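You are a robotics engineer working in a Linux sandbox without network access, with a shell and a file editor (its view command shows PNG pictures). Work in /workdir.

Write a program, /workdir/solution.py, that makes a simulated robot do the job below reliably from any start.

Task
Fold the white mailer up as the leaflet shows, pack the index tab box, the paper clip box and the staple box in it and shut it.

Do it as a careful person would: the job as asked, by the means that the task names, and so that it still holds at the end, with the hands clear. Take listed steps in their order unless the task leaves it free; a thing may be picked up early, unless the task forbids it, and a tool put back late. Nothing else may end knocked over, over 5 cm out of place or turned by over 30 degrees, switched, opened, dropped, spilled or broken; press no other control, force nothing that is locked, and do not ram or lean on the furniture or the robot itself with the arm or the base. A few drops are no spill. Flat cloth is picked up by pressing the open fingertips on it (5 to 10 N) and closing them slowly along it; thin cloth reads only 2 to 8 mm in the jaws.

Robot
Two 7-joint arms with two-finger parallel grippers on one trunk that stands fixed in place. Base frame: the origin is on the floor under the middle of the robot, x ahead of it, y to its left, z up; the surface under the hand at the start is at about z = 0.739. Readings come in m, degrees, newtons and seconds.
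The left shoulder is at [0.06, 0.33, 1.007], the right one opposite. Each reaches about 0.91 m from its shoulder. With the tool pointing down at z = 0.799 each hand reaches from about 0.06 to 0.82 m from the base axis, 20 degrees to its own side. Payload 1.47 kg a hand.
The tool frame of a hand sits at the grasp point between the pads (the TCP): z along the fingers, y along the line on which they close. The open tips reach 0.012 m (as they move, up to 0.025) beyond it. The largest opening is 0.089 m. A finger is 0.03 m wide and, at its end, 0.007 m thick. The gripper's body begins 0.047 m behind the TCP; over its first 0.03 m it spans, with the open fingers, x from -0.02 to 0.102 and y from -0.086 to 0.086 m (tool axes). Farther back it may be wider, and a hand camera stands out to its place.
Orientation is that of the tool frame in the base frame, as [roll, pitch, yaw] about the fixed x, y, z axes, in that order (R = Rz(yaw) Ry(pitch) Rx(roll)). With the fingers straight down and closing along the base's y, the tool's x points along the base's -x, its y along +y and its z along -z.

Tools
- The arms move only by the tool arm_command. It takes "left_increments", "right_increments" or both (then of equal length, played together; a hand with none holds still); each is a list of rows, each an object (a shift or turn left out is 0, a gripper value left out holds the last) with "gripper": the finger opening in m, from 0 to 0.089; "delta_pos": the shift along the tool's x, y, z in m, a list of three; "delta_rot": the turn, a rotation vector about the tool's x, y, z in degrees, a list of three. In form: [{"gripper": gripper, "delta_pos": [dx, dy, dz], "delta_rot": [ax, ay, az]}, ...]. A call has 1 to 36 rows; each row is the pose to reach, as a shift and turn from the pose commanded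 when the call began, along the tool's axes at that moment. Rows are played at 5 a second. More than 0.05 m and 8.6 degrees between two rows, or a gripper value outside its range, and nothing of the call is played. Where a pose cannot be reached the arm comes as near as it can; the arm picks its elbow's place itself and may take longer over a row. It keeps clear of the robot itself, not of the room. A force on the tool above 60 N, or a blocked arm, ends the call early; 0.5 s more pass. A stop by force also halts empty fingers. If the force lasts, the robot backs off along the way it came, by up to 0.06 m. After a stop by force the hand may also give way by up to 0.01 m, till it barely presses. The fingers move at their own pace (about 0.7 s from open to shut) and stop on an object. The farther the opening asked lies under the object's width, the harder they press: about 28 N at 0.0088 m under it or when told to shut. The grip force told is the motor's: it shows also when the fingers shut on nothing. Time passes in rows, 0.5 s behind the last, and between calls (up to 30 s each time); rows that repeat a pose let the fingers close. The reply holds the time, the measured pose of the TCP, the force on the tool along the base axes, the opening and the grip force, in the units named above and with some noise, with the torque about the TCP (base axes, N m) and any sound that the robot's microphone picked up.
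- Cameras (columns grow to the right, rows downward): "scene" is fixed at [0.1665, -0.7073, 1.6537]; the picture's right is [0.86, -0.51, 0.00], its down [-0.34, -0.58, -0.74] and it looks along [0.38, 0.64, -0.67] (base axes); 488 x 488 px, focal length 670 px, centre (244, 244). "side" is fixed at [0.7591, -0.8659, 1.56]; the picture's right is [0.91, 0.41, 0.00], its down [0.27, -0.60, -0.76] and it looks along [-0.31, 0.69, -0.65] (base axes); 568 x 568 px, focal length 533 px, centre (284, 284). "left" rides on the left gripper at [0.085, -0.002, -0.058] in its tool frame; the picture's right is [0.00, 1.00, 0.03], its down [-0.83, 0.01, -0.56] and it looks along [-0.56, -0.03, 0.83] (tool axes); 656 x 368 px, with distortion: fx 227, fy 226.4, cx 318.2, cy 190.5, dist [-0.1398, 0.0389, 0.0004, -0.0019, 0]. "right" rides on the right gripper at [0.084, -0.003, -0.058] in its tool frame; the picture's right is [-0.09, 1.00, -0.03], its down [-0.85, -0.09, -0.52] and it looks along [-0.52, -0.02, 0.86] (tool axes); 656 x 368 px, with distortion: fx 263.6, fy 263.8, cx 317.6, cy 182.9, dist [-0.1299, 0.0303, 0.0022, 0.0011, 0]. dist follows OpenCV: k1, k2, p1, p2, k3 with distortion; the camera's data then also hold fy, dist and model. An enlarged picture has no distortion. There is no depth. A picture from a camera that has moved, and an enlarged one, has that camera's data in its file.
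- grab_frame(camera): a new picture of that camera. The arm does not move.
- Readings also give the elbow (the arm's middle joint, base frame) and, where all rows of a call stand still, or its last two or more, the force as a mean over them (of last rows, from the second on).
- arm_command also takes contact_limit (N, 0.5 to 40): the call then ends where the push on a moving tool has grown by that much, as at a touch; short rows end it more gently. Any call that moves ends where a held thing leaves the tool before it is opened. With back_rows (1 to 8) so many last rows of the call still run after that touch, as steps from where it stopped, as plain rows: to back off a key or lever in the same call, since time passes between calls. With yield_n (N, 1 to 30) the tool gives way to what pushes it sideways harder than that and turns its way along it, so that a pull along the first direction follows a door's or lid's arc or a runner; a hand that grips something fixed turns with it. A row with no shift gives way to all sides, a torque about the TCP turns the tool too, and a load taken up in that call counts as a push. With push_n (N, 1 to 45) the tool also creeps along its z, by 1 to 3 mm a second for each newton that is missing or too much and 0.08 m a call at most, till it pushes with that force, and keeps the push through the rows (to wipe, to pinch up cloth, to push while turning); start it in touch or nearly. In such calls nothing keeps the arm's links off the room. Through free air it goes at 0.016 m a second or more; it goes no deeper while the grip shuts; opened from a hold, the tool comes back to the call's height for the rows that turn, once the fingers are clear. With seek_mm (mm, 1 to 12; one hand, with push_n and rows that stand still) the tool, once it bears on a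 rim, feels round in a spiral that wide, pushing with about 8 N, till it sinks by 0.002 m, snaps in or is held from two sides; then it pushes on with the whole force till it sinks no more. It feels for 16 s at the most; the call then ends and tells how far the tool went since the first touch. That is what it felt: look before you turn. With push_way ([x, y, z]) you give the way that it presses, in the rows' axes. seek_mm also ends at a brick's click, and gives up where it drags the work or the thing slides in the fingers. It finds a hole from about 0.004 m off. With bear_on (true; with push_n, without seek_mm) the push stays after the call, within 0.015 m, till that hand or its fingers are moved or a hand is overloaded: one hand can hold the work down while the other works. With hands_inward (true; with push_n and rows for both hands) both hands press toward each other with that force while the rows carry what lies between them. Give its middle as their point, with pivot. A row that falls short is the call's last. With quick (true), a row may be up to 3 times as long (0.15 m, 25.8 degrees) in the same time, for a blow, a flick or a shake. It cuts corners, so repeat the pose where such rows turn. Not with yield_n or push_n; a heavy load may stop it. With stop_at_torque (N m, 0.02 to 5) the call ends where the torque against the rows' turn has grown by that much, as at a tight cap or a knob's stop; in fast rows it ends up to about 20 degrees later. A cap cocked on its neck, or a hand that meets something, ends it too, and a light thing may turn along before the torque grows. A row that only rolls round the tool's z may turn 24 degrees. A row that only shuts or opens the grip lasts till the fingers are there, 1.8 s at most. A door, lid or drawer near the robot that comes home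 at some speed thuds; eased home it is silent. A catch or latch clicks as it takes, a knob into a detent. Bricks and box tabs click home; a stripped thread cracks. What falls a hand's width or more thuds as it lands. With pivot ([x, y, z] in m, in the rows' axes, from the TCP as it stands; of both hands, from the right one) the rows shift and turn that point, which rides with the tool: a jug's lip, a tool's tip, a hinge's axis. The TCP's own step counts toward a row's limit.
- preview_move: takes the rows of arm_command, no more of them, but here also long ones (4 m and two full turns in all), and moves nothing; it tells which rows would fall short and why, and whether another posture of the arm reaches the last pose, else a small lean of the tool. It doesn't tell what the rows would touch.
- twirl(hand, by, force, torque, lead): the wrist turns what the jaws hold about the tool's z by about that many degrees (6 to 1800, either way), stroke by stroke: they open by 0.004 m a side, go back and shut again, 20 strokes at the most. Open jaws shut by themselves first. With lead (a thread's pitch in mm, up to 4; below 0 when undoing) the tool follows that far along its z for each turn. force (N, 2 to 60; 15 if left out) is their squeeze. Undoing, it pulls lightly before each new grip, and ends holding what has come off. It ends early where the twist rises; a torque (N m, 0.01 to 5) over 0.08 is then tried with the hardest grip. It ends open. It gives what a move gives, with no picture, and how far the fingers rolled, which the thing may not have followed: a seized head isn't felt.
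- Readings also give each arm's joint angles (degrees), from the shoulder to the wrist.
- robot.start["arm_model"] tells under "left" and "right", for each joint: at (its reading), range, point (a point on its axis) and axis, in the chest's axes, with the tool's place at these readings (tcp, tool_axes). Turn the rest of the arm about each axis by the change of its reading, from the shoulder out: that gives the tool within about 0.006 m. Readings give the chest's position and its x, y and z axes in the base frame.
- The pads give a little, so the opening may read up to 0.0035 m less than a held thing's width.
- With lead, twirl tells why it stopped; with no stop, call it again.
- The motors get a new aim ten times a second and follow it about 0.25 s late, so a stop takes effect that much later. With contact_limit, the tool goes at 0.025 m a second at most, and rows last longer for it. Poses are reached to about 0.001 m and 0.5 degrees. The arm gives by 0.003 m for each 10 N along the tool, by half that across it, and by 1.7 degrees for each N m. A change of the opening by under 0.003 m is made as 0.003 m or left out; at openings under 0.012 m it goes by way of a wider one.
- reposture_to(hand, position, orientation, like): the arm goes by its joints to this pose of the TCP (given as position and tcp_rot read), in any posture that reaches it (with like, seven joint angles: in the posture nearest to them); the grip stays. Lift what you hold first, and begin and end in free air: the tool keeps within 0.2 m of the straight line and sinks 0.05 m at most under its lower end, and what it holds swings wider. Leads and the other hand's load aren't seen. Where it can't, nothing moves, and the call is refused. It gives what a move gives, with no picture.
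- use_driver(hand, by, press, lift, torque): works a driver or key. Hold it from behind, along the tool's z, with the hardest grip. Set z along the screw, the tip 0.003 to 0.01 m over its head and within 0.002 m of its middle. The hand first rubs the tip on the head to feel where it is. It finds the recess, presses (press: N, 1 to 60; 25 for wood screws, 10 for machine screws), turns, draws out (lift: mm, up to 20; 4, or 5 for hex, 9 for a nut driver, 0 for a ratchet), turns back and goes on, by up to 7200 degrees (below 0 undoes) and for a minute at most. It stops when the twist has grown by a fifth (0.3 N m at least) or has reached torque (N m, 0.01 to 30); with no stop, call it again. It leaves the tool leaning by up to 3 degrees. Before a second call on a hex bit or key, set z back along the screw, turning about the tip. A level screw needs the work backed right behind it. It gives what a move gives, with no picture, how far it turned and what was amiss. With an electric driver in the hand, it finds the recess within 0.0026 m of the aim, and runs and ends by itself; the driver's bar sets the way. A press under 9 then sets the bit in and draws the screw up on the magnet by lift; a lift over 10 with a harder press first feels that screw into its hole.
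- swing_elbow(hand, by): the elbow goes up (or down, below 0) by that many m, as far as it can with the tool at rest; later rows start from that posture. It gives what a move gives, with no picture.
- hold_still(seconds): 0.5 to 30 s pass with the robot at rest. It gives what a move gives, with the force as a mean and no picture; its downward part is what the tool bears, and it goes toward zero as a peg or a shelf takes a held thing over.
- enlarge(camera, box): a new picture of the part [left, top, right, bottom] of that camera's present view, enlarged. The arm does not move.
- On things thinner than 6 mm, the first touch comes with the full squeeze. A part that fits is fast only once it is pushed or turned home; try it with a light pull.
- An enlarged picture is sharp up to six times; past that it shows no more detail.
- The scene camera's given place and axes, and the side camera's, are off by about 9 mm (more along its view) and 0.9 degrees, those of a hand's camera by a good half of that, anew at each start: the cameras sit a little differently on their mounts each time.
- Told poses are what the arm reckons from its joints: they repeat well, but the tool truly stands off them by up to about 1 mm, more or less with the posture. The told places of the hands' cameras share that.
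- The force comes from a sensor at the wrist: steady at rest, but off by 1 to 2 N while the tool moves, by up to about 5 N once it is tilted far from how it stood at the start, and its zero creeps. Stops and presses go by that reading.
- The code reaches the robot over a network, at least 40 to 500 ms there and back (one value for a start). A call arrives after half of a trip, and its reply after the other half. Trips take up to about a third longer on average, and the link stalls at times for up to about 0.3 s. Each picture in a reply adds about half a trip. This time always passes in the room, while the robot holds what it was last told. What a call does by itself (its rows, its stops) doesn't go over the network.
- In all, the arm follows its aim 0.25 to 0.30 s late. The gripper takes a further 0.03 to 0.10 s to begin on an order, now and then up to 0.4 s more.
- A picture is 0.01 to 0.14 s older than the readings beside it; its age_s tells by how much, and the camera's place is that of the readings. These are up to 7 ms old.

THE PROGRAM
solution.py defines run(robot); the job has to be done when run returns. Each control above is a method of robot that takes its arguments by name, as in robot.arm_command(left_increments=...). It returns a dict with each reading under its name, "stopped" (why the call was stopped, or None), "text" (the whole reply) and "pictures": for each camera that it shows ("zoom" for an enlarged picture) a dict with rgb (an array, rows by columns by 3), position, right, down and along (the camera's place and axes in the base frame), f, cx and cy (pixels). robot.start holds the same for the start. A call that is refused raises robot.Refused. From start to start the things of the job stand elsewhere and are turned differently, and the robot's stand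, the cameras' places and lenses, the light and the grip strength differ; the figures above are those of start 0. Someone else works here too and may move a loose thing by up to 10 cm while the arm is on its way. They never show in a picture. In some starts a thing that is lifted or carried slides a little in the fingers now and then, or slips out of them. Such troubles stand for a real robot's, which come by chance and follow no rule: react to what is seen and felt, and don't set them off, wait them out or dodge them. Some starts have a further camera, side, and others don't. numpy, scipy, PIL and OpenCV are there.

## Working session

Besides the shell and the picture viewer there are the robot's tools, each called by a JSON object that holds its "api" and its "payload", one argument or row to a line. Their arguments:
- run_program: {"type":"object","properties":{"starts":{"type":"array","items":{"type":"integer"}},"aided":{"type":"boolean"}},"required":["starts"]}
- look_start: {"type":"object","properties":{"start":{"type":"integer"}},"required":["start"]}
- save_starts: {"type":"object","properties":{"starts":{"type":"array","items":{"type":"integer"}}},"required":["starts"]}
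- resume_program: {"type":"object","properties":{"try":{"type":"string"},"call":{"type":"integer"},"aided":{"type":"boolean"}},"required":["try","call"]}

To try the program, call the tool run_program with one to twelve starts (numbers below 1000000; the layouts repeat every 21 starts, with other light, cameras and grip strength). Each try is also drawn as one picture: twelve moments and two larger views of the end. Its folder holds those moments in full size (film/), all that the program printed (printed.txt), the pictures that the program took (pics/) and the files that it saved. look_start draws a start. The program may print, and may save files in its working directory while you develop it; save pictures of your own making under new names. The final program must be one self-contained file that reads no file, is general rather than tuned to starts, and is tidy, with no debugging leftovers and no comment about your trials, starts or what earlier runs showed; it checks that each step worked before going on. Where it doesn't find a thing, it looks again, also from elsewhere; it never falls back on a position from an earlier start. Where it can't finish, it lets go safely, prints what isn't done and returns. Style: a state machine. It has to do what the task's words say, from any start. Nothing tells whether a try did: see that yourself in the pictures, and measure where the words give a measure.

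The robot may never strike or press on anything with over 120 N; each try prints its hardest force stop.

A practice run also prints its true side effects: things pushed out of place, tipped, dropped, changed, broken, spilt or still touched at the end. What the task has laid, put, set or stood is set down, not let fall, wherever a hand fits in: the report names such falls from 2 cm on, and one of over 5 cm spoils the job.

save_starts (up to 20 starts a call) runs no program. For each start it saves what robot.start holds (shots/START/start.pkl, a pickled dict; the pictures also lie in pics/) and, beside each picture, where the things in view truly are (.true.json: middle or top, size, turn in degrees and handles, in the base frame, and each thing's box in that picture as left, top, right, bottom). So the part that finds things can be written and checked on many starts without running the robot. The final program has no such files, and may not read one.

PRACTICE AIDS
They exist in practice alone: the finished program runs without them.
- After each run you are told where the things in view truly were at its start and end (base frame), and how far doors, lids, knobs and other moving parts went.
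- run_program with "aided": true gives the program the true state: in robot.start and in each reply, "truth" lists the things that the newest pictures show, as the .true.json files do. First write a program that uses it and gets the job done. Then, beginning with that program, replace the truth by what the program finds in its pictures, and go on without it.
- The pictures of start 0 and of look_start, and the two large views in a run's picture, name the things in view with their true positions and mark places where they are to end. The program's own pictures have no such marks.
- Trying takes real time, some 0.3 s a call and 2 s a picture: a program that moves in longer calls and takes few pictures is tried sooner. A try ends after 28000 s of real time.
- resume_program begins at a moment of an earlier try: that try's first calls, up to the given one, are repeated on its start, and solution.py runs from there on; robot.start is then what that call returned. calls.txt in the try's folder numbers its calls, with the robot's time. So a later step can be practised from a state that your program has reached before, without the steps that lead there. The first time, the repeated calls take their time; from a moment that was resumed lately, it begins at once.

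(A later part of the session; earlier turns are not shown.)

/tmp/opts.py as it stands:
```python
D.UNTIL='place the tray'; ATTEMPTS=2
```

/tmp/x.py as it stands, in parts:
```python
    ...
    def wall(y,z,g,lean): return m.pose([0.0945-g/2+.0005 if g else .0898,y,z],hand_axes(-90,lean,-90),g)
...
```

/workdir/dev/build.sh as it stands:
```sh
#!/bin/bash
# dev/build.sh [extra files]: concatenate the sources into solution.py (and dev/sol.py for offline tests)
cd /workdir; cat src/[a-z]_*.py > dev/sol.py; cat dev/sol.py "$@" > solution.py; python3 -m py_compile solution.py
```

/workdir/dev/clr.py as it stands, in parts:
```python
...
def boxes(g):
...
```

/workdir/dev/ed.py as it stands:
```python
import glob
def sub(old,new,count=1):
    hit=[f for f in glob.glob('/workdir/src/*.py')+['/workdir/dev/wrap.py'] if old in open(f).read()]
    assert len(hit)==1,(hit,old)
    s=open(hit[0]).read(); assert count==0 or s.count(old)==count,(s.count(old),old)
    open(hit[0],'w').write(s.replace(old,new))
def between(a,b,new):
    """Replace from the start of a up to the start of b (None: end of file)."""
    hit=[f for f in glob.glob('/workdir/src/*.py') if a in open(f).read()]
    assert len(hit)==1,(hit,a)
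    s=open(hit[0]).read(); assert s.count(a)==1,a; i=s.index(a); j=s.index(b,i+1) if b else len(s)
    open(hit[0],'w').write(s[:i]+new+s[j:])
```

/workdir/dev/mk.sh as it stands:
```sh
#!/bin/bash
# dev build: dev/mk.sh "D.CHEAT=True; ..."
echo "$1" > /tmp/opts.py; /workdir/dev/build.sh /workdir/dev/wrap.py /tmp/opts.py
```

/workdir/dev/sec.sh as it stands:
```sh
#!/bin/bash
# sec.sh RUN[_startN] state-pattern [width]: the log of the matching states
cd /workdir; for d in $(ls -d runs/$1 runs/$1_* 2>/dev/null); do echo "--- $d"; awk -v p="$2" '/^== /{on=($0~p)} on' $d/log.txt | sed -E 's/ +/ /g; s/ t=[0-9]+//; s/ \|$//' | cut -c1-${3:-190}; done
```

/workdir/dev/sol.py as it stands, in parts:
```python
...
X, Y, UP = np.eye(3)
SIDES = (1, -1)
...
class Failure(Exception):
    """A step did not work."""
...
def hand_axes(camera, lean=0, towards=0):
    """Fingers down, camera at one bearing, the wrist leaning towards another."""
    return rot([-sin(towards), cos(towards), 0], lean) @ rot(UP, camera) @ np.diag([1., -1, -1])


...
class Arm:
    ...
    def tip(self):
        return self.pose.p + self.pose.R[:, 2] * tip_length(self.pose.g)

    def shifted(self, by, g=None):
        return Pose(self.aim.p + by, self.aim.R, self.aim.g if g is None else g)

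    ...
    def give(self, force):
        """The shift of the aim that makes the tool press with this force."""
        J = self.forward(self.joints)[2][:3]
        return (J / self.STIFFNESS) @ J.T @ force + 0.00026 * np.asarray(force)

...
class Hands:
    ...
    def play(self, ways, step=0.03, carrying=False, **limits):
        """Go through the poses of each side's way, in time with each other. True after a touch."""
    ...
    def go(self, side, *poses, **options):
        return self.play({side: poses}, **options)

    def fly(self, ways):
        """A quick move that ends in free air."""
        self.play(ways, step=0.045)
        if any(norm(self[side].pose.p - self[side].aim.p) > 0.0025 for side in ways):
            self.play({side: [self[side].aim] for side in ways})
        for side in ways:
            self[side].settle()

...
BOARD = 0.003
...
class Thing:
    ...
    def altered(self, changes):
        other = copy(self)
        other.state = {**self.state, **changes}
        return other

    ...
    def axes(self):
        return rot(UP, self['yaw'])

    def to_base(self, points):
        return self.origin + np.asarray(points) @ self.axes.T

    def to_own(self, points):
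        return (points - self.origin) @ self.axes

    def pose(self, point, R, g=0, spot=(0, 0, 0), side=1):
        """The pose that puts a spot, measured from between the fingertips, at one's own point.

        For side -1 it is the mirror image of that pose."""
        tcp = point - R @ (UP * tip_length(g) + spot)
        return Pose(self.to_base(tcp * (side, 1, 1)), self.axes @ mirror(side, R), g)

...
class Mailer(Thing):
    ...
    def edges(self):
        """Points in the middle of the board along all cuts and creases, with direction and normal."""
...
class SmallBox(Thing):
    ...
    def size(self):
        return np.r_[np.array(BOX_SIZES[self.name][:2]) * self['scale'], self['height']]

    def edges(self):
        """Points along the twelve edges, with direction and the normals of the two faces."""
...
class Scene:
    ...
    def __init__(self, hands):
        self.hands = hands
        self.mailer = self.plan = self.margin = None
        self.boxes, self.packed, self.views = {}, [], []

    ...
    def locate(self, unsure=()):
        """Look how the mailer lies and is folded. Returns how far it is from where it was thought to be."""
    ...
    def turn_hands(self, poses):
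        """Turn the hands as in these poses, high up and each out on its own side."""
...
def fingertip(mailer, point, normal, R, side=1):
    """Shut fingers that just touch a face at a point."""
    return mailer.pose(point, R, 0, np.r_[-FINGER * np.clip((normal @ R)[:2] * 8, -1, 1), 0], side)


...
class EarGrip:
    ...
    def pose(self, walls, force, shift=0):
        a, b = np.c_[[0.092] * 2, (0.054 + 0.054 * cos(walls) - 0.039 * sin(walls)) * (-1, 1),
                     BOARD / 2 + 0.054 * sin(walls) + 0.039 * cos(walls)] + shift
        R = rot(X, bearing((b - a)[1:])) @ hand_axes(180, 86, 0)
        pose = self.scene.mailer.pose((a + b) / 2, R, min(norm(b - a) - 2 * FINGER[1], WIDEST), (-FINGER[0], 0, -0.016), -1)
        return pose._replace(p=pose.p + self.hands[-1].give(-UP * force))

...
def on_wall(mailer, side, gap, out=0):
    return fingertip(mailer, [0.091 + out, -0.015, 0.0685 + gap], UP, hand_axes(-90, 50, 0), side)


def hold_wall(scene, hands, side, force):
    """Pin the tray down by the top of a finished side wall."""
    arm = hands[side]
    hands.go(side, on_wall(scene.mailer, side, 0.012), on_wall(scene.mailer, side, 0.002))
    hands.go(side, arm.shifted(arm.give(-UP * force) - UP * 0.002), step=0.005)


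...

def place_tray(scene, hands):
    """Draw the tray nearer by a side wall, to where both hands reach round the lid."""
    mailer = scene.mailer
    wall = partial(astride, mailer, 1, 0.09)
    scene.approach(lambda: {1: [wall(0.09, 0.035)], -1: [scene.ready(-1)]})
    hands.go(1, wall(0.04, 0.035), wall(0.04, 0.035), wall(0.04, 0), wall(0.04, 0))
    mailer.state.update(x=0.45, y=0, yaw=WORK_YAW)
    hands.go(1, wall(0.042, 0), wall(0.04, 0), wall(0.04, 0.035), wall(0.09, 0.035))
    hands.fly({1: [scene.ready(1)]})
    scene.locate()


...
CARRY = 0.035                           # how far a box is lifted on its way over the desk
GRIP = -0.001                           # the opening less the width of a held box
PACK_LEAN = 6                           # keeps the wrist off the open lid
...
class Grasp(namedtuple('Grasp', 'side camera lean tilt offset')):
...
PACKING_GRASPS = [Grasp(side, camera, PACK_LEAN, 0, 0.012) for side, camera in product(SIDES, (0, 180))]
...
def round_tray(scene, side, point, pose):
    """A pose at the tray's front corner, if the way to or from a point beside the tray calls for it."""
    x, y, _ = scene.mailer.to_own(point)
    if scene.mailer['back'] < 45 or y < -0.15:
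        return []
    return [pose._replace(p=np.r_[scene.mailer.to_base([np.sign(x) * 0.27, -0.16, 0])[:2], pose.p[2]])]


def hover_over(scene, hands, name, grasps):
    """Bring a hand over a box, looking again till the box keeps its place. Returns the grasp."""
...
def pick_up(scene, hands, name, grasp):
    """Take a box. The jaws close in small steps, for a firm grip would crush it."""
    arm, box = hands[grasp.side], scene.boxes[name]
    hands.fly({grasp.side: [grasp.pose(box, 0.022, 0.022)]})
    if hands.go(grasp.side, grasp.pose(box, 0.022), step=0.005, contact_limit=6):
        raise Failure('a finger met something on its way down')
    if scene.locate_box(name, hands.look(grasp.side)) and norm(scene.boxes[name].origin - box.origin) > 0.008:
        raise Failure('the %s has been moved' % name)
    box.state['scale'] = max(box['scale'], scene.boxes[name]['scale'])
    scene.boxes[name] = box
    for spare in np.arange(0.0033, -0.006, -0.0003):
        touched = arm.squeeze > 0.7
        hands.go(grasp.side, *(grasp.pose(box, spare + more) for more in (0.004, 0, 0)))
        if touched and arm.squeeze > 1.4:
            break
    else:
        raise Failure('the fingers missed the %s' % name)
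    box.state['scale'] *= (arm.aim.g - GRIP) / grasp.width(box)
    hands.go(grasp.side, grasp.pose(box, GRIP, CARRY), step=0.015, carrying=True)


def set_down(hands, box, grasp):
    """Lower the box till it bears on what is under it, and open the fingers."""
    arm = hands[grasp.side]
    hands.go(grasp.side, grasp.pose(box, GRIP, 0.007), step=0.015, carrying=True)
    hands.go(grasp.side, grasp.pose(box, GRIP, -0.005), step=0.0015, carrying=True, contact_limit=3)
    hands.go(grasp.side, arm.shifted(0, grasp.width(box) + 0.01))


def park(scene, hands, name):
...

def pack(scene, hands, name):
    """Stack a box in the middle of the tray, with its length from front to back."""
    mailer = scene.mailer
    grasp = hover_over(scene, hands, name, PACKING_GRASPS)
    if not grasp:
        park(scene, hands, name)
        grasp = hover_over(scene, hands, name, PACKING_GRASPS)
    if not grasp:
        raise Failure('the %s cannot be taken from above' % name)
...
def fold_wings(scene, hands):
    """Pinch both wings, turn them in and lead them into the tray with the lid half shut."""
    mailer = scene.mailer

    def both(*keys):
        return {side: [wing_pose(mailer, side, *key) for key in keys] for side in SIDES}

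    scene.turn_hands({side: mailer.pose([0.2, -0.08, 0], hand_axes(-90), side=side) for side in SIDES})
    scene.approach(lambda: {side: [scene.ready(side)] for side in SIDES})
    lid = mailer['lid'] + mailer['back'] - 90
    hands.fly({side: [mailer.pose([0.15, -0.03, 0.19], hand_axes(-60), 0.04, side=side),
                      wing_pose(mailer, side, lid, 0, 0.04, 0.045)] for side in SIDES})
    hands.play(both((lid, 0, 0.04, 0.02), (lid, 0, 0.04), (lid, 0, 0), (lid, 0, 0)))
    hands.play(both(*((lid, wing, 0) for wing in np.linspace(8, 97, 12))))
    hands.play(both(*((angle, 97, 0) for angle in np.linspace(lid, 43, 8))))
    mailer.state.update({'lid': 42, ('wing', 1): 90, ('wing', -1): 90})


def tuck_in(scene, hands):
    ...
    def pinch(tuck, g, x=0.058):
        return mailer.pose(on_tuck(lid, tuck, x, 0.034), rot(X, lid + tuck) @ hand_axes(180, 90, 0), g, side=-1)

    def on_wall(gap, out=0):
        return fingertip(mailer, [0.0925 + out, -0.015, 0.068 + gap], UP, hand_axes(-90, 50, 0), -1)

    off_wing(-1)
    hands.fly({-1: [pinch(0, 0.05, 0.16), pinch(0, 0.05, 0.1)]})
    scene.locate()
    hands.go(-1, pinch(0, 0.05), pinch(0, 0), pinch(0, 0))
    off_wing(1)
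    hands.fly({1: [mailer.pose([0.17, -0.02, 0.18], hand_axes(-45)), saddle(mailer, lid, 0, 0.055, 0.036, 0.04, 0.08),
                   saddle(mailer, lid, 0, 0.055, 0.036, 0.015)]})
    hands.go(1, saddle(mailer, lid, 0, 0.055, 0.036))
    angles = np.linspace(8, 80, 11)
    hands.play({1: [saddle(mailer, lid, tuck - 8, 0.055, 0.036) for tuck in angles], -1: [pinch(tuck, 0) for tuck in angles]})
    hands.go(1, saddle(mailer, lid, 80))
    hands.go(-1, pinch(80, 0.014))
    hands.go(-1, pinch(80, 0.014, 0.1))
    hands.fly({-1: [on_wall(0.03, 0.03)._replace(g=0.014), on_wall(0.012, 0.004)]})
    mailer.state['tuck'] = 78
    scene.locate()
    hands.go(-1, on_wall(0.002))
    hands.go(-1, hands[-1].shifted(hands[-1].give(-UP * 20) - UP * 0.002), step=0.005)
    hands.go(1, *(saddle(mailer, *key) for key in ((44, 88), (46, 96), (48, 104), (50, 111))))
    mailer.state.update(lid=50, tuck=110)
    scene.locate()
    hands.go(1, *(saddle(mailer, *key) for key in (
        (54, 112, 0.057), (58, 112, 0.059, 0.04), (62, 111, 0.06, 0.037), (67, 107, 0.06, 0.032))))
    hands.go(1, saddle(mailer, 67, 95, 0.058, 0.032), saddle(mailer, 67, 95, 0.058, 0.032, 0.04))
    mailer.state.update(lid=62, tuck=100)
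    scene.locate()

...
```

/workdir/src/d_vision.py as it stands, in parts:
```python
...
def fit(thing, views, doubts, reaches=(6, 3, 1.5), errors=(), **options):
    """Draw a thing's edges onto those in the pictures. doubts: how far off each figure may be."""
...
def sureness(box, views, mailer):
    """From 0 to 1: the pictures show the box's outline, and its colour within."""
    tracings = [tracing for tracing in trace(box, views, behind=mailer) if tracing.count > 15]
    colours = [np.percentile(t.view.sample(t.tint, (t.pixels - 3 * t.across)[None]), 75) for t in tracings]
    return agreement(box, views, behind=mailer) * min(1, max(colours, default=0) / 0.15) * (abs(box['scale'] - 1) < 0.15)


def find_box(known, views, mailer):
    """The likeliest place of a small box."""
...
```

```bash
cd /workdir && cat > /tmp/e.py <<'E'
from ed import *
sub("""    hands.go(grasp.side, grasp.pose(box, GRIP, CARRY), step=0.015, carrying=True)
""","""    hands.go(grasp.side, grasp.pose(box, GRIP, CARRY), step=0.015, carrying=True)
    if arm.squeeze < 0.5:
        raise Failure('the %s did not come along' % name)
""")
between('def pack(scene, hands, name):',None,'''def stack_height(scene):
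    return BOARD + sum(box['height'] * box['scale'] for box in scene.packed)


def in_tray(scene, box):
    return (abs(scene.mailer.to_own(box.origin)[:2]) < (0.08, 0.05)).all()


def lies_packed(scene, hands, name, side):
    """Look into the tray: does the box lie there, and leave the wings and the tuck flap their room?"""
    mailer = scene.mailer
    above = partial(mailer.pose, R=hand_axes(-90, PACK_LEAN, -90), g=0.06)
    hands.fly({side: [above([0, -0.03, 0.116])]})
    scene.locate()
    hands.fly({side: [above([0, -0.11, 0.166])]})
    for z in stack_height(scene), BOARD:
        likely = scene.boxes[name].altered(dict(zip('xyz', mailer.to_base(UP * z)), yaw=mailer['yaw'] + 90))
        box = find_box(likely, scene.views, mailer)
        if sureness(box, scene.views, mailer) > scene.SURE and in_tray(scene, box):
            scene.boxes[name] = box
            x, y, _ = mailer.to_own(box.edges()[0]).T
            return abs(x).max() < 0.075 and y.min() > -0.048
    return False


def lower_into_tray(scene, hands, name, grasp):
    """Stack the held box in the middle of the tray, with its length from front to back."""
    mailer, box, side, floor = scene.mailer, scene.boxes[name], grasp.side, stack_height(scene)
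    back = min(0.05 - box.size[0] / 2, 0.006)          # the tuck flap needs a gap at the front

    def at(y, z):
        return box.altered(dict(zip('xyz', mailer.to_base([0, y, z])), yaw=mailer['yaw'] - 90 - grasp.camera))

    if not in_tray(scene, box):
        before_tray = grasp.pose(at(-0.13, CARRY), GRIP)
        hands.go(side, *round_tray(scene, side, box.origin, before_tray), before_tray, grasp.pose(at(-0.12, 0.078), GRIP),
                 carrying=True)
    for _ in range(3):
        hands.go(side, grasp.pose(at(-0.003, 0.078), GRIP), carrying=True)
        seen = at(-0.003, 0.078)
        held = seen.origin
        scene.locate()
        fit(seen, scene.views[SIDES.index(side):][:1], dict(x=0.004, y=0.004), (16, 8, 3), behind=mailer)
        grasp = grasp._replace(offset=grasp.offset + (seen.origin - held) @ mailer.axes[:, 1])
        hands.go(side, grasp.pose(at(-0.001, 0.074), GRIP), step=0.01, carrying=True)
        if not hands.go(side, grasp.pose(at(0, 0.055), GRIP), grasp.pose(at(back, floor + 0.007), GRIP),
                        step=0.005, carrying=True, contact_limit=8) or hands[side].tip()[2] < mailer['z'] + floor + 0.02:
            set_down(hands, at(back, floor), grasp)
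            return hands.fly({side: [grasp.pose(at(y, z), 0.01) for y, z in ((back, floor + 0.02), (-0.005, 0.075))]})
    hands.go(side, *(grasp.pose(at(y, 0.078), GRIP) for y in (0, -0.16)), carrying=True)
    scene.boxes[name] = at(-0.16, 0)
    set_down(hands, scene.boxes[name], grasp)
    raise Failure('it catches on the tray')


def pack(scene, hands, name):
    if name in scene.carried:
        scene.turn_hands({1: scene.mailer.pose([0.2, -0.11, 0], hand_axes(-90))})
        hands.fly({1: [scene.mailer.pose([0, -0.11, 0.166], hand_axes(-90))]})
    if name not in scene.carried or not lies_packed(scene, hands, name, 1):
        grasp = hover_over(scene, hands, name, PACKING_GRASPS)
        if not grasp and not in_tray(scene, scene.boxes[name]):
            park(scene, hands, name)
            grasp = hover_over(scene, hands, name, PACKING_GRASPS)
        if not grasp:
            raise Failure('it cannot be taken from above')
        pick_up(scene, hands, name, grasp)
        scene.carried.add(name)
        lower_into_tray(scene, hands, name, grasp)
        if not lies_packed(scene, hands, name, grasp.side):
            raise Failure('it is not seen in its place')
    scene.packed.append(scene.boxes[name])
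''')
sub("self.boxes, self.packed, self.views = {}, [], []","self.boxes, self.carried, self.packed, self.views = {}, set(), [], []")
sub("""    def on_wall(gap, out=0):
        return fingertip(mailer, [0.0925 + out, -0.015, 0.068 + gap], UP, hand_axes(-90, 50, 0), -1)

""","")
sub("""    hands.fly({-1: [on_wall(0.03, 0.03)._replace(g=0.014), on_wall(0.012, 0.004)]})""","""    hands.fly({-1: [on_wall(mailer, -1, 0.03, 0.03)._replace(g=0.014), on_wall(mailer, -1, 0.012, 0.005)]})""")
sub("""    hands.go(-1, on_wall(0.002))
    hands.go(-1, hands[-1].shifted(hands[-1].give(-UP * 20) - UP * 0.002), step=0.005)
""","""    hold_wall(scene, hands, -1, 20)
""")
sub("""    hands.go(side, on_wall(scene.mailer, side, 0.012), on_wall(scene.mailer, side, 0.002))
""","""    hands.go(side, on_wall(scene.mailer, side, 0.002), step=0.008)
""")
sub("[0.091 + out, -0.015, 0.0685 + gap]","[0.092 + out, -0.015, 0.0685 + gap]")
sub("""    hands.play(both((lid, 0, 0.04, 0.02), (lid, 0, 0.04), (lid, 0, 0), (lid, 0, 0)))
""","""    hands.play(both((lid, 0, 0.04, 0.02), (lid, 0, 0.04), (lid, 0, 0), (lid, 0, 0)))
    check_pinch(hands, *SIDES)
""")
sub("""    hands.go(-1, pinch(0, 0.05), pinch(0, 0), pinch(0, 0))
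""","""    hands.go(-1, pinch(0, 0.05), pinch(0, 0), pinch(0, 0))
    check_pinch(hands, -1)
""")
sub("""    hands.go(1, wall(0.04, 0.035), wall(0.04, 0.035), wall(0.04, 0), wall(0.04, 0))
""","""    hands.go(1, wall(0.04, 0.035), wall(0.04, 0.035), wall(0.04, 0), wall(0.04, 0))
    check_pinch(hands, 1)
""")
sub("def place_tray(scene, hands):","""def check_pinch(hands, *sides):
    if any(hands[side].pose.g < 0.001 for side in sides):
        raise Failure('the jaws have missed the board')


def place_tray(scene, hands):""")
E
dev/py /tmp/e.py; dev/mk.sh "ATTEMPTS=3"
```

```text
(no output)
```

{"api": "run_program", "payload": {
  "starts": [107,110,136,137,142,144],
  "aided": true
}}

```text
start 107: the program ran to its end; ended at 736 s after 536 calls; force stops 0; side effects: none; picture: runs/086_start107/film.png
truly, at the start (base frame, m): white mailer middle [0.675, 0.019, 0.75], turned 116.0 degrees; index tab box middle [0.771, -0.277, 0.757], turned -175.0 degrees; white mailer inside top [0.672, 0.018, 0.752], turned 116.0 degrees; paper clip box middle [0.654, 0.344, 0.758], turned 121.0 degrees; staple box middle [0.622, -0.222, 0.757], turned -146.0 degrees; white mailer right lid wing middle [0.475, 0.039, 0.75], turned to 0.0 degrees (shut 90.0, open 0.0); white mailer right back ear middle [0.549, 0.084, 0.75], turned to 0.0 degrees (shut 90.0, open 0.0); white mailer right inner wall middle [0.588, 0.196, 0.75], turned to 0.0 degrees (shut 90.0, open 0.0); white mailer tuck flap middle [0.449, -0.092, 0.75], turned to -0.0 degrees (shut 90.0, open 0.0); white mailer right wall top middle [0.604, 0.165, 0.75], turned to 0.0 degrees (shut 90.0, open 0.0); white mailer right outer wall middle [0.62, 0.132, 0.75], turned to -0.0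 degrees (shut 90.0, open 0.0); white mailer left lid wing middle [0.568, -0.151, 0.75], turned to 0.0 degrees (shut 90.0, open 0.0); white mailer lid middle [0.522, -0.056, 0.75], turned to -0.0 degrees (shut 90.0, open 0.0); white mailer back wall middle [0.598, -0.019, 0.75], turned to -0.0 degrees (shut 90.0, open 0.0); white mailer left back ear middle [0.649, -0.12, 0.75], turned to 0.0 degrees (shut 90.0, open 0.0); white mailer right front ear middle [0.701, 0.159, 0.75], turned to -0.0 degrees (shut 90.0, open 0.0)
truly, at the end (base frame, m): white mailer middle [0.427, -0.002, 0.75], turned 92.0 degrees; index tab box middle [0.42, -0.003, 0.76], turned -178.0 degrees; white mailer inside top [0.423, -0.002, 0.752], turned 92.0 degrees; paper clip box middle [0.42, -0.003, 0.776], turned -177.0 degrees; staple box middle [0.432, -0.002, 0.792], turned -178.0 degrees; white mailer left wall top middle [0.431, -0.092, 0.815], turned to 93.3 degrees (shut 90.0, open 0.0); white mailer right wall top middle [0.424, 0.088, 0.815], turned to 92.4 degrees (shut 90.0, open 0.0); white mailer left front ear middle [0.461, -0.091, 0.782], turned to 89.5 degrees (shut 90.0, open 0.0); white mailer right front ear middle [0.454, 0.089, 0.782], turned to 89.5 degrees (shut 90.0, open 0.0); white mailer left outer wall middle [0.431, -0.096, 0.783], turned to 89.6 degrees (shut 90.0, open 0.0); white mailer right outer wall middle [0.424, 0.091, 0.783], turned to 89.6 degrees (shut 90.0, open 0.0); white mailer left inner wall middle [0.431, -0.089, 0.783], turned to 86.1 degrees (shut 90.0, open 0.0); white mailer left lid wing middle [0.429, -0.085, 0.789], turned to 89.0 degrees (shut 90.0, open 0.0); white mailer right inner wall middle [0.424, 0.084, 0.783], turned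 to 87.0 degrees (shut 90.0, open 0.0); white mailer right lid wing middle [0.423, 0.08, 0.789], turned to 89.1 degrees (shut 90.0, open 0.0); white mailer left back ear middle [0.401, -0.093, 0.781], turned to 89.5 degrees (shut 90.0, open 0.0)
truly, parts that move: white mailer right lid wing turns from 90 (shut) to 0 (open) degrees: 0 at the start, 0 to 97.1 on the way, 89.1 at the end; white mailer right back ear turns from 90 (shut) to 0 (open) degrees: 0 at the start, -8.4 to 172 on the way, 89.5 at the end; white mailer right inner wall turns from 90 (shut) to 0 (open) degrees: 0 at the start, 0 to 109.8 on the way, 87 at the end; white mailer tuck flap turns from 90 (shut) to 0 (open) degrees: -0 at the start, -1.1 to 146.7 on the way, 88.1 at the end; white mailer right wall top turns from 90 (shut) to 0 (open) degrees: 0 at the start, 0 to 98.8 on the way, 92.4 at the end; white mailer right outer wall turns from 90 (shut) to 0 (open) degrees: -0 at the start, -0.1 to 90.4 on the way, 89.6 at the end; white mailer left lid wing turns from 90 (shut) to 0 (open) degrees: 0 at the start, -0.2 to 96.9 on the way, 89 at the end; white mailer lid turns from 90 (shut) to 0 (open) degrees: -0 at the start, -0 to 91.5 on the way, 91.4 at the end
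The mailer is folded, packed and shut.

start 110: the program ran to its end; ended at 1164 s after 686 calls; force stops 0; side effects: none; picture: runs/086_start110/film.png
truly, at the start (base frame, m): white mailer middle [0.54, -0.046, 0.751], turned -68.0 degrees; index tab box middle [0.886, -0.343, 0.757], turned 169.0 degrees; white mailer inside top [0.543, -0.045, 0.753], turned -68.0 degrees; paper clip box middle [0.524, 0.33, 0.758], turned -17.0 degrees; staple box middle [0.415, -0.259, 0.758], turned -91.0 degrees; white mailer right front ear middle [0.504, -0.184, 0.751], turned to -0.0 degrees (shut 90.0, open 0.0); white mailer right inner wall middle [0.614, -0.228, 0.751], turned to 0.0 degrees (shut 90.0, open 0.0); white mailer right wall top middle [0.601, -0.196, 0.751], turned to 0.0 degrees (shut 90.0, open 0.0); white mailer right outer wall middle [0.587, -0.163, 0.751], turned to -0.0 degrees (shut 90.0, open 0.0); white mailer left inner wall middle [0.465, 0.136, 0.751], turned to 0.0 degrees (shut 90.0, open 0.0); white mailer left wall top middle [0.478, 0.104, 0.751], turned to 0.0 degrees (shut 90.0, open 0.0); white mailer front wall middle [0.46, -0.079, 0.751], turned to 0.0 degrees (shut 90.0, open 0.0); white mailer left outer wall middle [0.492, 0.071, 0.751], turned to -0.0 degrees (shut 90.0, open 0.0); white mailer left front ear middle [0.418, 0.027, 0.751], turned to -0.0 degrees (shut 90.0, open 0.0); white mailer right back ear middle [0.661, -0.119, 0.751], turned to 0.0 degrees (shut 90.0, open 0.0); white mailer left back ear middle [0.575, 0.092, 0.751], turned to 0.0 degrees (shut 90.0, open 0.0)
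truly, at the end (base frame, m): white mailer middle [0.444, 0.006, 0.751], turned 88.0 degrees; index tab box middle [0.44, 0.005, 0.76], turned 179.0 degrees; white mailer inside top [0.44, 0.006, 0.753], turned 88.0 degrees; paper clip box middle [0.444, 0.006, 0.777], turned -1.0 degrees; staple box middle [0.444, 0.004, 0.793], turned 179.0 degrees; white mailer left wall top middle [0.442, -0.084, 0.816], turned to 93.9 degrees (shut 90.0, open 0.0); white mailer right wall top middle [0.447, 0.096, 0.816], turned to 92.7 degrees (shut 90.0, open 0.0); white mailer left front ear middle [0.472, -0.085, 0.783], turned to 89.5 degrees (shut 90.0, open 0.0); white mailer right front ear middle [0.477, 0.096, 0.783], turned to 89.5 degrees (shut 90.0, open 0.0); white mailer left outer wall middle [0.442, -0.087, 0.784], turned to 89.6 degrees (shut 90.0, open 0.0); white mailer right outer wall middle [0.447, 0.1, 0.784], turned to 89.6 degrees (shut 90.0, open 0.0); white mailer left inner wall middle [0.442, -0.08, 0.784], turned to 85.4 degrees (shut 90.0, open 0.0); white mailer left lid wing middle [0.441, -0.076, 0.79], turned to 89.1 degrees (shut 90.0, open 0.0); white mailer right inner wall middle [0.447, 0.093, 0.784], turned to 86.6 degrees (shut 90.0, open 0.0); white mailer right lid wing middle [0.445, 0.089, 0.79], turned to 89.1 degrees (shut 90.0, open 0.0); white mailer left back ear middle [0.412, -0.083, 0.782], turned to 89.5 degrees (shut 90.0, open 0.0)
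truly, parts that move: white mailer right front ear turns from 90 (shut) to 0 (open) degrees: -0 at the start, -27.9 to 172 on the way, 89.5 at the end; white mailer right inner wall turns from 90 (shut) to 0 (open) degrees: 0 at the start, 0 to 109.4 on the way, 86.6 at the end; white mailer right wall top turns from 90 (shut) to 0 (open) degrees: 0 at the start, -0.1 to 99.2 on the way, 92.7 at the end; white mailer right outer wall turns from 90 (shut) to 0 (open) degrees: -0 at the start, -0.1 to 90.4 on the way, 89.6 at the end; white mailer left inner wall turns from 90 (shut) to 0 (open) degrees: 0 at the start, 0 to 106.8 on the way, 85.4 at the end; white mailer left wall top turns from 90 (shut) to 0 (open) degrees: 0 at the start, -0.1 to 99.1 on the way, 93.9 at the end; white mailer front wall turns from 90 (shut) to 0 (open) degrees: 0 at the start, -0.1 to 149.1 on the way, 89.2 at the end; white mailer left outer wall turns from 90 (shut) to 0 (open) degrees: -0 at the start, -0.1 to 90.4 on the way, 89.6 at the end
Could not make room: the index tab box has been moved.
Could not make room: it slipped out of the fingers.
Could not lift the back wall: it has slipped off the finger.
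The mailer is folded, packed and shut.

start 136: the program ran to its end; ended at 841 s after 563 calls; force stops 0; side effects: none; picture: runs/086_start136/film.png
truly, at the start (base frame, m): white mailer middle [0.519, 0.037, 0.746], turned 1.0 degrees; index tab box middle [0.798, -0.237, 0.753], turned -95.0 degrees; white mailer inside top [0.519, 0.041, 0.748], turned 1.0 degrees; paper clip box middle [0.622, 0.343, 0.754], turned 101.0 degrees; staple box middle [0.659, -0.111, 0.753], turned 19.0 degrees; white mailer right lid wing middle [0.62, 0.211, 0.746], turned to 0.0 degrees (shut 90.0, open 0.0); white mailer lid middle [0.514, 0.208, 0.746], turned to -0.0 degrees (shut 90.0, open 0.0); white mailer tuck flap middle [0.512, 0.289, 0.746], turned to -0.0 degrees (shut 90.0, open 0.0); white mailer right back ear middle [0.63, 0.124, 0.746], turned to 0.0 degrees (shut 90.0, open 0.0); white mailer back wall middle [0.516, 0.123, 0.746], turned to -0.0 degrees (shut 90.0, open 0.0); white mailer left lid wing middle [0.408, 0.205, 0.746], turned to 0.0 degrees (shut 90.0, open 0.0); white mailer right outer wall middle [0.645, 0.04, 0.746], turned to -0.0 degrees (shut 90.0, open 0.0); white mailer right wall top middle [0.68, 0.041, 0.746], turned to 0.0 degrees (shut 90.0, open 0.0); white mailer right inner wall middle [0.716, 0.041, 0.746], turned to 0.0 degrees (shut 90.0, open 0.0); white mailer left back ear middle [0.403, 0.119, 0.746], turned to 0.0 degrees (shut 90.0, open 0.0); white mailer left front ear middle [0.407, -0.051, 0.746], turned to -0.0 degrees (shut 90.0, open 0.0)
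truly, at the end (base frame, m): white mailer middle [0.444, -0.003, 0.746], turned 91.0 degrees; index tab box middle [0.439, -0.002, 0.756], turned -180.0 degrees; white mailer inside top [0.44, -0.003, 0.748], turned 91.0 degrees; paper clip box middle [0.44, -0.002, 0.773], turned -179.0 degrees; staple box middle [0.439, -0.002, 0.789], turned 0.0 degrees; white mailer left wall top middle [0.445, -0.093, 0.811], turned to 93.6 degrees (shut 90.0, open 0.0); white mailer right wall top middle [0.443, 0.088, 0.811], turned to 92.6 degrees (shut 90.0, open 0.0); white mailer left front ear middle [0.475, -0.092, 0.778], turned to 89.5 degrees (shut 90.0, open 0.0); white mailer right front ear middle [0.473, 0.088, 0.778], turned to 89.5 degrees (shut 90.0, open 0.0); white mailer left outer wall middle [0.445, -0.096, 0.779], turned to 89.6 degrees (shut 90.0, open 0.0); white mailer right outer wall middle [0.443, 0.091, 0.779], turned to 89.6 degrees (shut 90.0, open 0.0); white mailer left inner wall middle [0.445, -0.089, 0.779], turned to 85.8 degrees (shut 90.0, open 0.0); white mailer left lid wing middle [0.443, -0.085, 0.785], turned to 89.1 degrees (shut 90.0, open 0.0); white mailer right inner wall middle [0.443, 0.084, 0.779], turned to 86.8 degrees (shut 90.0, open 0.0); white mailer right lid wing middle [0.442, 0.08, 0.785], turned to 89.1 degrees (shut 90.0, open 0.0); white mailer left back ear middle [0.415, -0.093, 0.777], turned to 89.5 degrees (shut 90.0, open 0.0)
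truly, parts that move: white mailer right lid wing turns from 90 (shut) to 0 (open) degrees: 0 at the start, 0 to 97.2 on the way, 89.1 at the end; white mailer lid turns from 90 (shut) to 0 (open) degrees: -0 at the start, -0 to 91.4 on the way, 91.4 at the end; white mailer tuck flap turns from 90 (shut) to 0 (open) degrees: -0 at the start, -0.7 to 115 on the way, 88.2 at the end; white mailer right back ear turns from 90 (shut) to 0 (open) degrees: 0 at the start, -18 to 171 on the way, 89.5 at the end; white mailer back wall turns from 90 (shut) to 0 (open) degrees: -0 at the start, -0 to 145.4 on the way, 91.2 at the end; white mailer left lid wing turns from 90 (shut) to 0 (open) degrees: 0 at the start, -0.3 to 97.1 on the way, 89.1 at the end; white mailer right outer wall turns from 90 (shut) to 0 (open) degrees: -0 at the start, -0.1 to 90.4 on the way, 89.6 at the end; white mailer right wall top turns from 90 (shut) to 0 (open) degrees: 0 at the start, 0 to 98.9 on the way, 92.6 at the end
The mailer is folded, packed and shut.

start 137: the program ran to its end; ended at 957 s after 626 calls; force stops 0; side effects: none; picture: runs/086_start137/film.png
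truly, at the start (base frame, m): white mailer middle [0.624, 0.21, 0.739], turned 63.0 degrees; index tab box middle [0.808, 0.156, 0.745], turned 106.0 degrees; white mailer inside top [0.62, 0.212, 0.74], turned 63.0 degrees; paper clip box middle [0.517, -0.147, 0.746], turned -44.0 degrees; staple box middle [0.758, 0.005, 0.745], turned -167.0 degrees; white mailer tuck flap middle [0.4, 0.326, 0.739], turned to -0.0 degrees (shut 90.0, open 0.0); white mailer left inner wall middle [0.533, 0.035, 0.739], turned to 0.0 degrees (shut 90.0, open 0.0); white mailer left lid wing middle [0.423, 0.195, 0.739], turned to 0.0 degrees (shut 90.0, open 0.0); white mailer lid middle [0.472, 0.289, 0.739], turned to -0.0 degrees (shut 90.0, open 0.0); white mailer left wall top middle [0.549, 0.066, 0.739], turned to 0.0 degrees (shut 90.0, open 0.0); white mailer back wall middle [0.547, 0.25, 0.739], turned to -0.0 degrees (shut 90.0, open 0.0); white mailer left back ear middle [0.496, 0.148, 0.739], turned to 0.0 degrees (shut 90.0, open 0.0); white mailer left outer wall middle [0.566, 0.098, 0.739], turned to -0.0 degrees (shut 90.0, open 0.0); white mailer right lid wing middle [0.52, 0.383, 0.739], turned to 0.0 degrees (shut 90.0, open 0.0); white mailer left front ear middle [0.647, 0.069, 0.739], turned to -0.0 degrees (shut 90.0, open 0.0); white mailer right back ear middle [0.601, 0.35, 0.739], turned to 0.0 degrees (shut 90.0, open 0.0)
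truly, at the end (base frame, m): white mailer middle [0.445, -0.003, 0.739], turned 90.0 degrees; index tab box middle [0.442, -0.003, 0.748], turned -180.0 degrees; white mailer inside top [0.441, -0.003, 0.74], turned 90.0 degrees; paper clip box middle [0.441, -0.003, 0.765], turned -1.0 degrees; staple box middle [0.444, -0.003, 0.781], turned 179.0 degrees; white mailer left wall top middle [0.445, -0.093, 0.804], turned to 93.7 degrees (shut 90.0, open 0.0); white mailer right wall top middle [0.445, 0.087, 0.804], turned to 92.1 degrees (shut 90.0, open 0.0); white mailer left front ear middle [0.475, -0.093, 0.77], turned to 89.5 degrees (shut 90.0, open 0.0); white mailer right front ear middle [0.476, 0.087, 0.77], turned to 89.5 degrees (shut 90.0, open 0.0); white mailer left outer wall middle [0.445, -0.096, 0.772], turned to 89.6 degrees (shut 90.0, open 0.0); white mailer right outer wall middle [0.445, 0.091, 0.772], turned to 89.6 degrees (shut 90.0, open 0.0); white mailer left inner wall middle [0.445, -0.089, 0.772], turned to 85.6 degrees (shut 90.0, open 0.0); white mailer left lid wing middle [0.443, -0.085, 0.778], turned to 89.1 degrees (shut 90.0, open 0.0); white mailer right inner wall middle [0.445, 0.083, 0.772], turned to 87.2 degrees (shut 90.0, open 0.0); white mailer right lid wing middle [0.444, 0.079, 0.778], turned to 89.1 degrees (shut 90.0, open 0.0); white mailer left back ear middle [0.415, -0.093, 0.77], turned to 89.5 degrees (shut 90.0, open 0.0)
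truly, parts that move: white mailer tuck flap turns from 90 (shut) to 0 (open) degrees: -0 at the start, -0.7 to 112.6 on the way, 88.2 at the end; white mailer left inner wall turns from 90 (shut) to 0 (open) degrees: 0 at the start, 0 to 108.3 on the way, 85.6 at the end; white mailer left lid wing turns from 90 (shut) to 0 (open) degrees: 0 at the start, -0.6 to 97.1 on the way, 89.1 at the end; white mailer lid turns from 90 (shut) to 0 (open) degrees: -0 at the start, -0 to 91.4 on the way, 91.4 at the end; white mailer left wall top turns from 90 (shut) to 0 (open) degrees: 0 at the start, 0 to 99.3 on the way, 93.7 at the end; white mailer back wall turns from 90 (shut) to 0 (open) degrees: -0 at the start, -0 to 149.1 on the way, 91.2 at the end; white mailer left back ear turns from 90 (shut) to 0 (open) degrees: 0 at the start, -29.4 to 170.3 on the way, 89.5 at the end; white mailer left outer wall turns from 90 (shut) to 0 (open) degrees: -0 at the start, -0.1 to 90.4 on the way, 89.6 at the end
Could not make room: the index tab box did not come along.
Could not make room: the index tab box did not come along.
The mailer is folded, packed and shut.

start 142: the program ran to its end; ended at 638 s after 427 calls; force stops 0; side effects: none; picture: runs/086_start142/film.png
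truly, at the start (base frame, m): white mailer middle [0.547, 0.064, 0.747], turned 75.0 degrees; index tab box middle [0.861, -0.062, 0.754], turned -39.0 degrees; white mailer inside top [0.543, 0.065, 0.749], turned 75.0 degrees; paper clip box middle [0.587, 0.354, 0.754], turned 56.0 degrees; staple box middle [0.793, -0.363, 0.754], turned -168.0 degrees; white mailer left inner wall middle [0.495, -0.126, 0.747], turned to 0.0 degrees (shut 90.0, open 0.0); white mailer right lid wing middle [0.409, 0.211, 0.747], turned to 0.0 degrees (shut 90.0, open 0.0); white mailer right back ear middle [0.495, 0.196, 0.747], turned to 0.0 degrees (shut 90.0, open 0.0); white mailer left wall top middle [0.504, -0.092, 0.747], turned to 0.0 degrees (shut 90.0, open 0.0); white mailer left outer wall middle [0.514, -0.058, 0.747], turned to -0.0 degrees (shut 90.0, open 0.0); white mailer left back ear middle [0.435, -0.023, 0.747], turned to 0.0 degrees (shut 90.0, open 0.0); white mailer back wall middle [0.463, 0.087, 0.747], turned to -0.0 degrees (shut 90.0, open 0.0); white mailer lid middle [0.381, 0.109, 0.747], turned to -0.0 degrees (shut 90.0, open 0.0); white mailer right outer wall middle [0.58, 0.185, 0.747], turned to -0.0 degrees (shut 90.0, open 0.0); white mailer right wall top middle [0.59, 0.22, 0.747], turned to 0.0 degrees (shut 90.0, open 0.0); white mailer right inner wall middle [0.599, 0.254, 0.747], turned to 0.0 degrees (shut 90.0, open 0.0)
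truly, at the end (base frame, m): white mailer middle [0.541, -0.009, 0.747], turned 91.0 degrees; index tab box middle [0.701, -0.241, 0.754], turned -55.0 degrees; white mailer inside top [0.537, -0.009, 0.749], turned 91.0 degrees; paper clip box middle [0.611, 0.381, 0.754], turned 58.0 degrees; staple box middle [0.7, -0.38, 0.754], turned -170.0 degrees; white mailer right lid wing middle [0.489, 0.096, 0.864], turned to 1.4 degrees (shut 90.0, open 0.0); white mailer right wall top middle [0.54, 0.081, 0.812], turned to 93.6 degrees (shut 90.0, open 0.0); white mailer tuck flap middle [0.498, -0.01, 0.945], turned to 0.0 degrees (shut 90.0, open 0.0); white mailer right outer wall middle [0.54, 0.085, 0.78], turned to 89.6 degrees (shut 90.0, open 0.0); white mailer right front ear middle [0.571, 0.082, 0.779], turned to 89.5 degrees (shut 90.0, open 0.0); white mailer right inner wall middle [0.54, 0.078, 0.78], turned to 85.8 degrees (shut 90.0, open 0.0); white mailer right back ear middle [0.509, 0.081, 0.779], turned to 89.5 degrees (shut 90.0, open 0.0); white mailer left lid wing middle [0.492, -0.116, 0.864], turned to -0.6 degrees (shut 90.0, open 0.0); white mailer lid middle [0.49, -0.01, 0.864], turned to 7.5 degrees (shut 90.0, open 0.0); white mailer front wall middle [0.596, -0.008, 0.779], turned to 88.2 degrees (shut 90.0, open 0.0); white mailer back wall middle [0.486, -0.01, 0.78], turned to 88.1 degrees (shut 90.0, open 0.0)
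truly, parts that move: white mailer left inner wall turns from 90 (shut) to 0 (open) degrees: 0 at the start, 0 to 109.7 on the way, 85.1 at the end; white mailer right lid wing turns from 90 (shut) to 0 (open) degrees: 0 at the start, 0 to 1.5 on the way, 1.4 at the end; white mailer right back ear turns from 90 (shut) to 0 (open) degrees: 0 at the start, -15.1 to 170.8 on the way, 89.5 at the end; white mailer left wall top turns from 90 (shut) to 0 (open) degrees: 0 at the start, 0 to 143.1 on the way, 93.1 at the end; white mailer left outer wall turns from 90 (shut) to 0 (open) degrees: -0 at the start, -0.1 to 91.7 on the way, 0.9 at the end; white mailer left back ear turns from 90 (shut) to 0 (open) degrees: 0 at the start, -15 to 170.9 on the way, 93.6 at the end; white mailer back wall turns from 90 (shut) to 0 (open) degrees: -0 at the start, -0 to 144.5 on the way, 88.1 at the end; white mailer lid turns from 90 (shut) to 0 (open) degrees: -0 at the start, -0 to 28 on the way, 7.5 at the end
Could not lock the other side: the mailer is not seen as it should be.
Could not lock the other side: the panel ('outer', -1) stands at 4 degrees.
Could not lock the other side: the panel ('outer', -1) stands at 9 degrees.
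Not done: lock the other side, place the tray, pack the index tab box, pack the paper clip box, pack the staple box, fold the wings, tuck the flap in, press the lid home.

start 144: the program ran to its end; ended at 710 s after 509 calls; force stops 0; side effects: none; picture: runs/086_start144/film.png
truly, at the start (base frame, m): white mailer middle [0.523, 0.182, 0.747], turned -171.0 degrees; index tab box middle [0.872, 0.098, 0.753], turned -167.0 degrees; white mailer inside top [0.524, 0.178, 0.749], turned -171.0 degrees; paper clip box middle [0.6, 0.485, 0.753], turned 138.0 degrees; staple box middle [0.596, -0.186, 0.754], turned 119.0 degrees; white mailer front wall middle [0.51, 0.267, 0.747], turned to 0.0 degrees (shut 90.0, open 0.0); white mailer left front ear middle [0.623, 0.283, 0.747], turned to -0.0 degrees (shut 90.0, open 0.0); white mailer right front ear middle [0.398, 0.249, 0.747], turned to -0.0 degrees (shut 90.0, open 0.0); white mailer right lid wing middle [0.444, -0.004, 0.747], turned to 0.0 degrees (shut 90.0, open 0.0); white mailer right back ear middle [0.423, 0.081, 0.747], turned to 0.0 degrees (shut 90.0, open 0.0); white mailer tuck flap middle [0.561, -0.068, 0.747], turned to -0.0 degrees (shut 90.0, open 0.0); white mailer lid middle [0.549, 0.012, 0.747], turned to -0.0 degrees (shut 90.0, open 0.0); white mailer left outer wall middle [0.648, 0.2, 0.747], turned to -0.0 degrees (shut 90.0, open 0.0); white mailer right outer wall middle [0.399, 0.163, 0.747], turned to -0.0 degrees (shut 90.0, open 0.0); mailer leaflet middle [0.834, 0.511, 0.878], turned -75.0 degrees; white mailer left wall top middle [0.683, 0.206, 0.747], turned to 0.0 degrees (shut 90.0, open 0.0)
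truly, at the end (base frame, m): white mailer middle [0.436, -0.003, 0.747], turned 89.0 degrees; index tab box middle [0.429, -0.003, 0.756], turned 179.0 degrees; white mailer inside top [0.432, -0.003, 0.749], turned 89.0 degrees; paper clip box middle [0.428, -0.003, 0.772], turned 180.0 degrees; staple box middle [0.432, -0.002, 0.788], turned 179.0 degrees; white mailer left wall top middle [0.435, -0.093, 0.812], turned to 93.5 degrees (shut 90.0, open 0.0); white mailer right wall top middle [0.437, 0.087, 0.812], turned to 93.3 degrees (shut 90.0, open 0.0); white mailer left front ear middle [0.466, -0.093, 0.779], turned to 89.5 degrees (shut 90.0, open 0.0); white mailer right front ear middle [0.467, 0.087, 0.779], turned to 89.5 degrees (shut 90.0, open 0.0); white mailer left outer wall middle [0.435, -0.096, 0.78], turned to 89.6 degrees (shut 90.0, open 0.0); white mailer right outer wall middle [0.437, 0.091, 0.78], turned to 89.6 degrees (shut 90.0, open 0.0); white mailer left inner wall middle [0.435, -0.089, 0.78], turned to 85.8 degrees (shut 90.0, open 0.0); white mailer left lid wing middle [0.434, -0.085, 0.786], turned to 89.1 degrees (shut 90.0, open 0.0); white mailer right inner wall middle [0.437, 0.083, 0.78], turned to 86.1 degrees (shut 90.0, open 0.0); white mailer right lid wing middle [0.435, 0.08, 0.786], turned to 89.1 degrees (shut 90.0, open 0.0); white mailer left back ear middle [0.406, -0.093, 0.778], turned to 89.5 degrees (shut 90.0, open 0.0)
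truly, parts that move: white mailer front wall turns from 90 (shut) to 0 (open) degrees: 0 at the start, 0 to 146.4 on the way, 89.2 at the end; white mailer left front ear turns from 90 (shut) to 0 (open) degrees: -0 at the start, -20 to 172 on the way, 89.5 at the end; white mailer right front ear turns from 90 (shut) to 0 (open) degrees: -0 at the start, -20 to 172 on the way, 89.5 at the end; white mailer right lid wing turns from 90 (shut) to 0 (open) degrees: 0 at the start, -0.4 to 97.1 on the way, 89.1 at the end; white mailer right back ear turns from 90 (shut) to 0 (open) degrees: 0 at the start, -21.5 to 171.7 on the way, 89.5 at the end; white mailer tuck flap turns from 90 (shut) to 0 (open) degrees: -0 at the start, -0.9 to 112.7 on the way, 88.2 at the end; white mailer lid turns from 90 (shut) to 0 (open) degrees: -0 at the start, -0 to 91.4 on the way, 91.4 at the end; white mailer left outer wall turns from 90 (shut) to 0 (open) degrees: -0 at the start, -0.1 to 90.4 on the way, 89.6 at the end
The mailer is folded, packed and shut.
```

```bash
cd /workdir && cp -r src bak/src_086; dev/sec.sh 086_start142 'lock the other' 170 | grep -v -E 'feel_desk|unwind|turn_hands|rise' | head -64
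```

```text
--- runs/086_start142
== lock the other side call 332
#333 approach L(88.4 -15.3 86.3) F(-0 -0 -0)
 look46 0.77 err(-0.3 0.8 -0.1) front=89/84 back=89/82
#336 hold_wall L(87.9 -15.1 75.8) F(-0 -0 0)
#337 hold_wall L(88.8 -14.2 69.3) F(-1 0 27)
#338 spread_ears R(-115.7 0.2 28.0) F(-0 -2 0) o9.6
#339 spread_ears R(-149.0 0.5 70.6) F(0 -1 0) o19.5 | be-=92
#340 approach R(-208.4 -24.6 22.5) F(0 0 0) o59.5 | fe-=92 front=88
 LOOK47 FAILED
!! FAILURE lock the other side : the mailer is not seen as it should be
#343 let_go R(-214.1 -24.4 129.9) F(-0 -0 -0) o84.3 | back=88
#344 let_go L(142.1 -12.3 143.5) F(-0 -0 0)
#351 study L(210.2 -70.1 120.1) F(-0 -0 0) R(-210.1 -70.1 119.6) F(0 -1 0)
 look48 0.77 err(0.4 0.7 -0.3) fe-=83/92
== lock the other side call 353
#354 approach L(89.9 -14.6 86.7) F(0 -0 0)
 look49 0.76 err(0.2 1.7 -0.2) fe-=82/92
#357 hold_wall L(88.8 -15.2 75.0) F(-0 -0 1)
#358 hold_wall L(89.6 -14.2 68.6) F(-0 -0 28)
#359 spread_ears R(-115.0 -0.0 27.8) F(0 -2 0) o9.9
#360 spread_ears R(-149.9 -0.4 69.7) F(0 -1 0) o20.5 | y=-8 be-=94
#361 approach R(-208.5 -25.9 22.2) F(0 -0 0) o60.5 | fe-=94
 look50 0.68 err(0.5 1.9 -0.3) fe-=82/94
#369 pry R(-203.2 -25.7 2.0) F(-5 -0 2) o61.7/4
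#370 pry R(-202.6 -25.6 1.8) F(-11 -1 2) o62.3/6
#371 pry R(-202.6 -25.6 1.8) F(-10 -1 2) o62.3/5
#372 pry R(-202.7 -25.5 3.3) F(-8 -1 0) o62.0/4
#373 pry R(-200.2 -25.6 19.0) F(-8 0 1) o62.0/4 | i-=8 r-=8
#374 pry R(-196.4 -25.6 30.2) F(-8 -0 2) o62.0/5 | i-=13 r-=12
#375 pry R(-172.0 -25.5 58.9) F(-5 0 4) o61.7/4 | i-=46
#376 pry R(-214.3 -25.0 60.7) F(-0 -0 -0) o60.5 | i-=19 r-=1
 look51 0.72 err(0.5 1.9 -0.2) fe-=84/94 be-=90/94
 check i-=21/19
#379 raise_side R(-270.0 -14.5 31.0) F(0 -1 0)
#380 raise_side R(-94.3 -14.0 90.6) F(-1 -0 1) | i-=28 r-=6 o-=87
 look52 0.79 err(-0.4 0.4 -0.3) r-=10/5
 check o-=85/87
#383 fold_rim R(-71.2 -15.5 69.7) F(0 -1 5) | i-=35 r-=70 o-=90
#384 fold_rim R(-69.1 -15.1 62.2) F(0 -0 6) | i-=30 r-=92
#385 fold_rim R(-87.7 -18.4 56.2) F(-11 3 13) o76.3/9 | x=533 i-=17 r-=106 o-=31
#386 roll_side R(-81.6 -14.5 21.3) F(1 -1 2) o25.7 | y=-5 i-=36 be+=90 r-=130 be-=151 fe-=149
#387 roll_side R(-78.4 -13.2 12.5) F(0 1 6) o34.4 | r-=142 o-=16 be-=120 fe-=141
#388 roll_side R(-90.0 -12.0 8.5) F(0 1 1) | x=540 y=-10 yaw=90 i-=39 be-=115 fe-=116
#389 roll_side R(-94.0 -12.0 9.2) F(1 -0 1) o4.0 | be-=117 fe-=118
#390 roll_side R(-81.7 -12.5 83.1) F(0 -0 0) o50.5 | i-=35 be-=122 lid=6 w-=-1 fe-=123
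 look53 0.74 err(-1.2 0.8 0.3) fe-=113/123 o-=11/17 r-=80/141 i-=104/35
#393 lock_side R(-88.0 -12.7 140.3) F(-0 -0 0) o50.5 | front=90
 look54 0.73 err(-1.7 0.4 0.3) o-=5/17 r-=46/141 i-=58/35
 CHECK FAILED the panel ('outer', -1) stands at 4 degrees
!! FAILURE lock the other side : the panel ('outer', -1) stands at 4 degrees
#396 let_go R(-87.9 -22.6 244.7) F(0 -0 -0) o75.3
#397 let_go L(144.0 -17.4 140.9) F(-0 -0 0)
#404 study L(210.6 -70.0 121.1) F(-0 -0 0) R(-209.9 -69.6 119.6) F(0 -1 0)
 look55 0.77 err(-1.1 0.8 0.7) r-=123/143 i-=58/35 w-=6/-1
== lock the other side call 406
#407 approach L(89.1 -15.3 88.4) F(0 0 0)
 look56 0.73 err(-1.4 1.8 0.9) r-=123/143 i-=58/35 w-=8/-1
#410 hold_wall L(88.3 -14.2 74.4) F(-0 -0 0)
#411 hold_wall L(89.2 -13.5 68.7) F(-0 1 28)
#412 fold_rim R(-206.2 -13.7 41.6) F(0 -1 0)
#413 fold_rim R(-92.0 -16.1 68.4) F(-8 5 16) | i-=110 r-=67 o-=92 fe-=151
#414 fold_rim R(-83.6 -22.9 68.5) F(-18 -1 15) | x=544 y=-2 yaw=93
#415 fold_rim R(-80.6 -14.3 48.4) F(0 -0 0) o72.8 | y=-4 yaw=91 i-=86 r-=95 o-=39 be-=104 fe-=104
```

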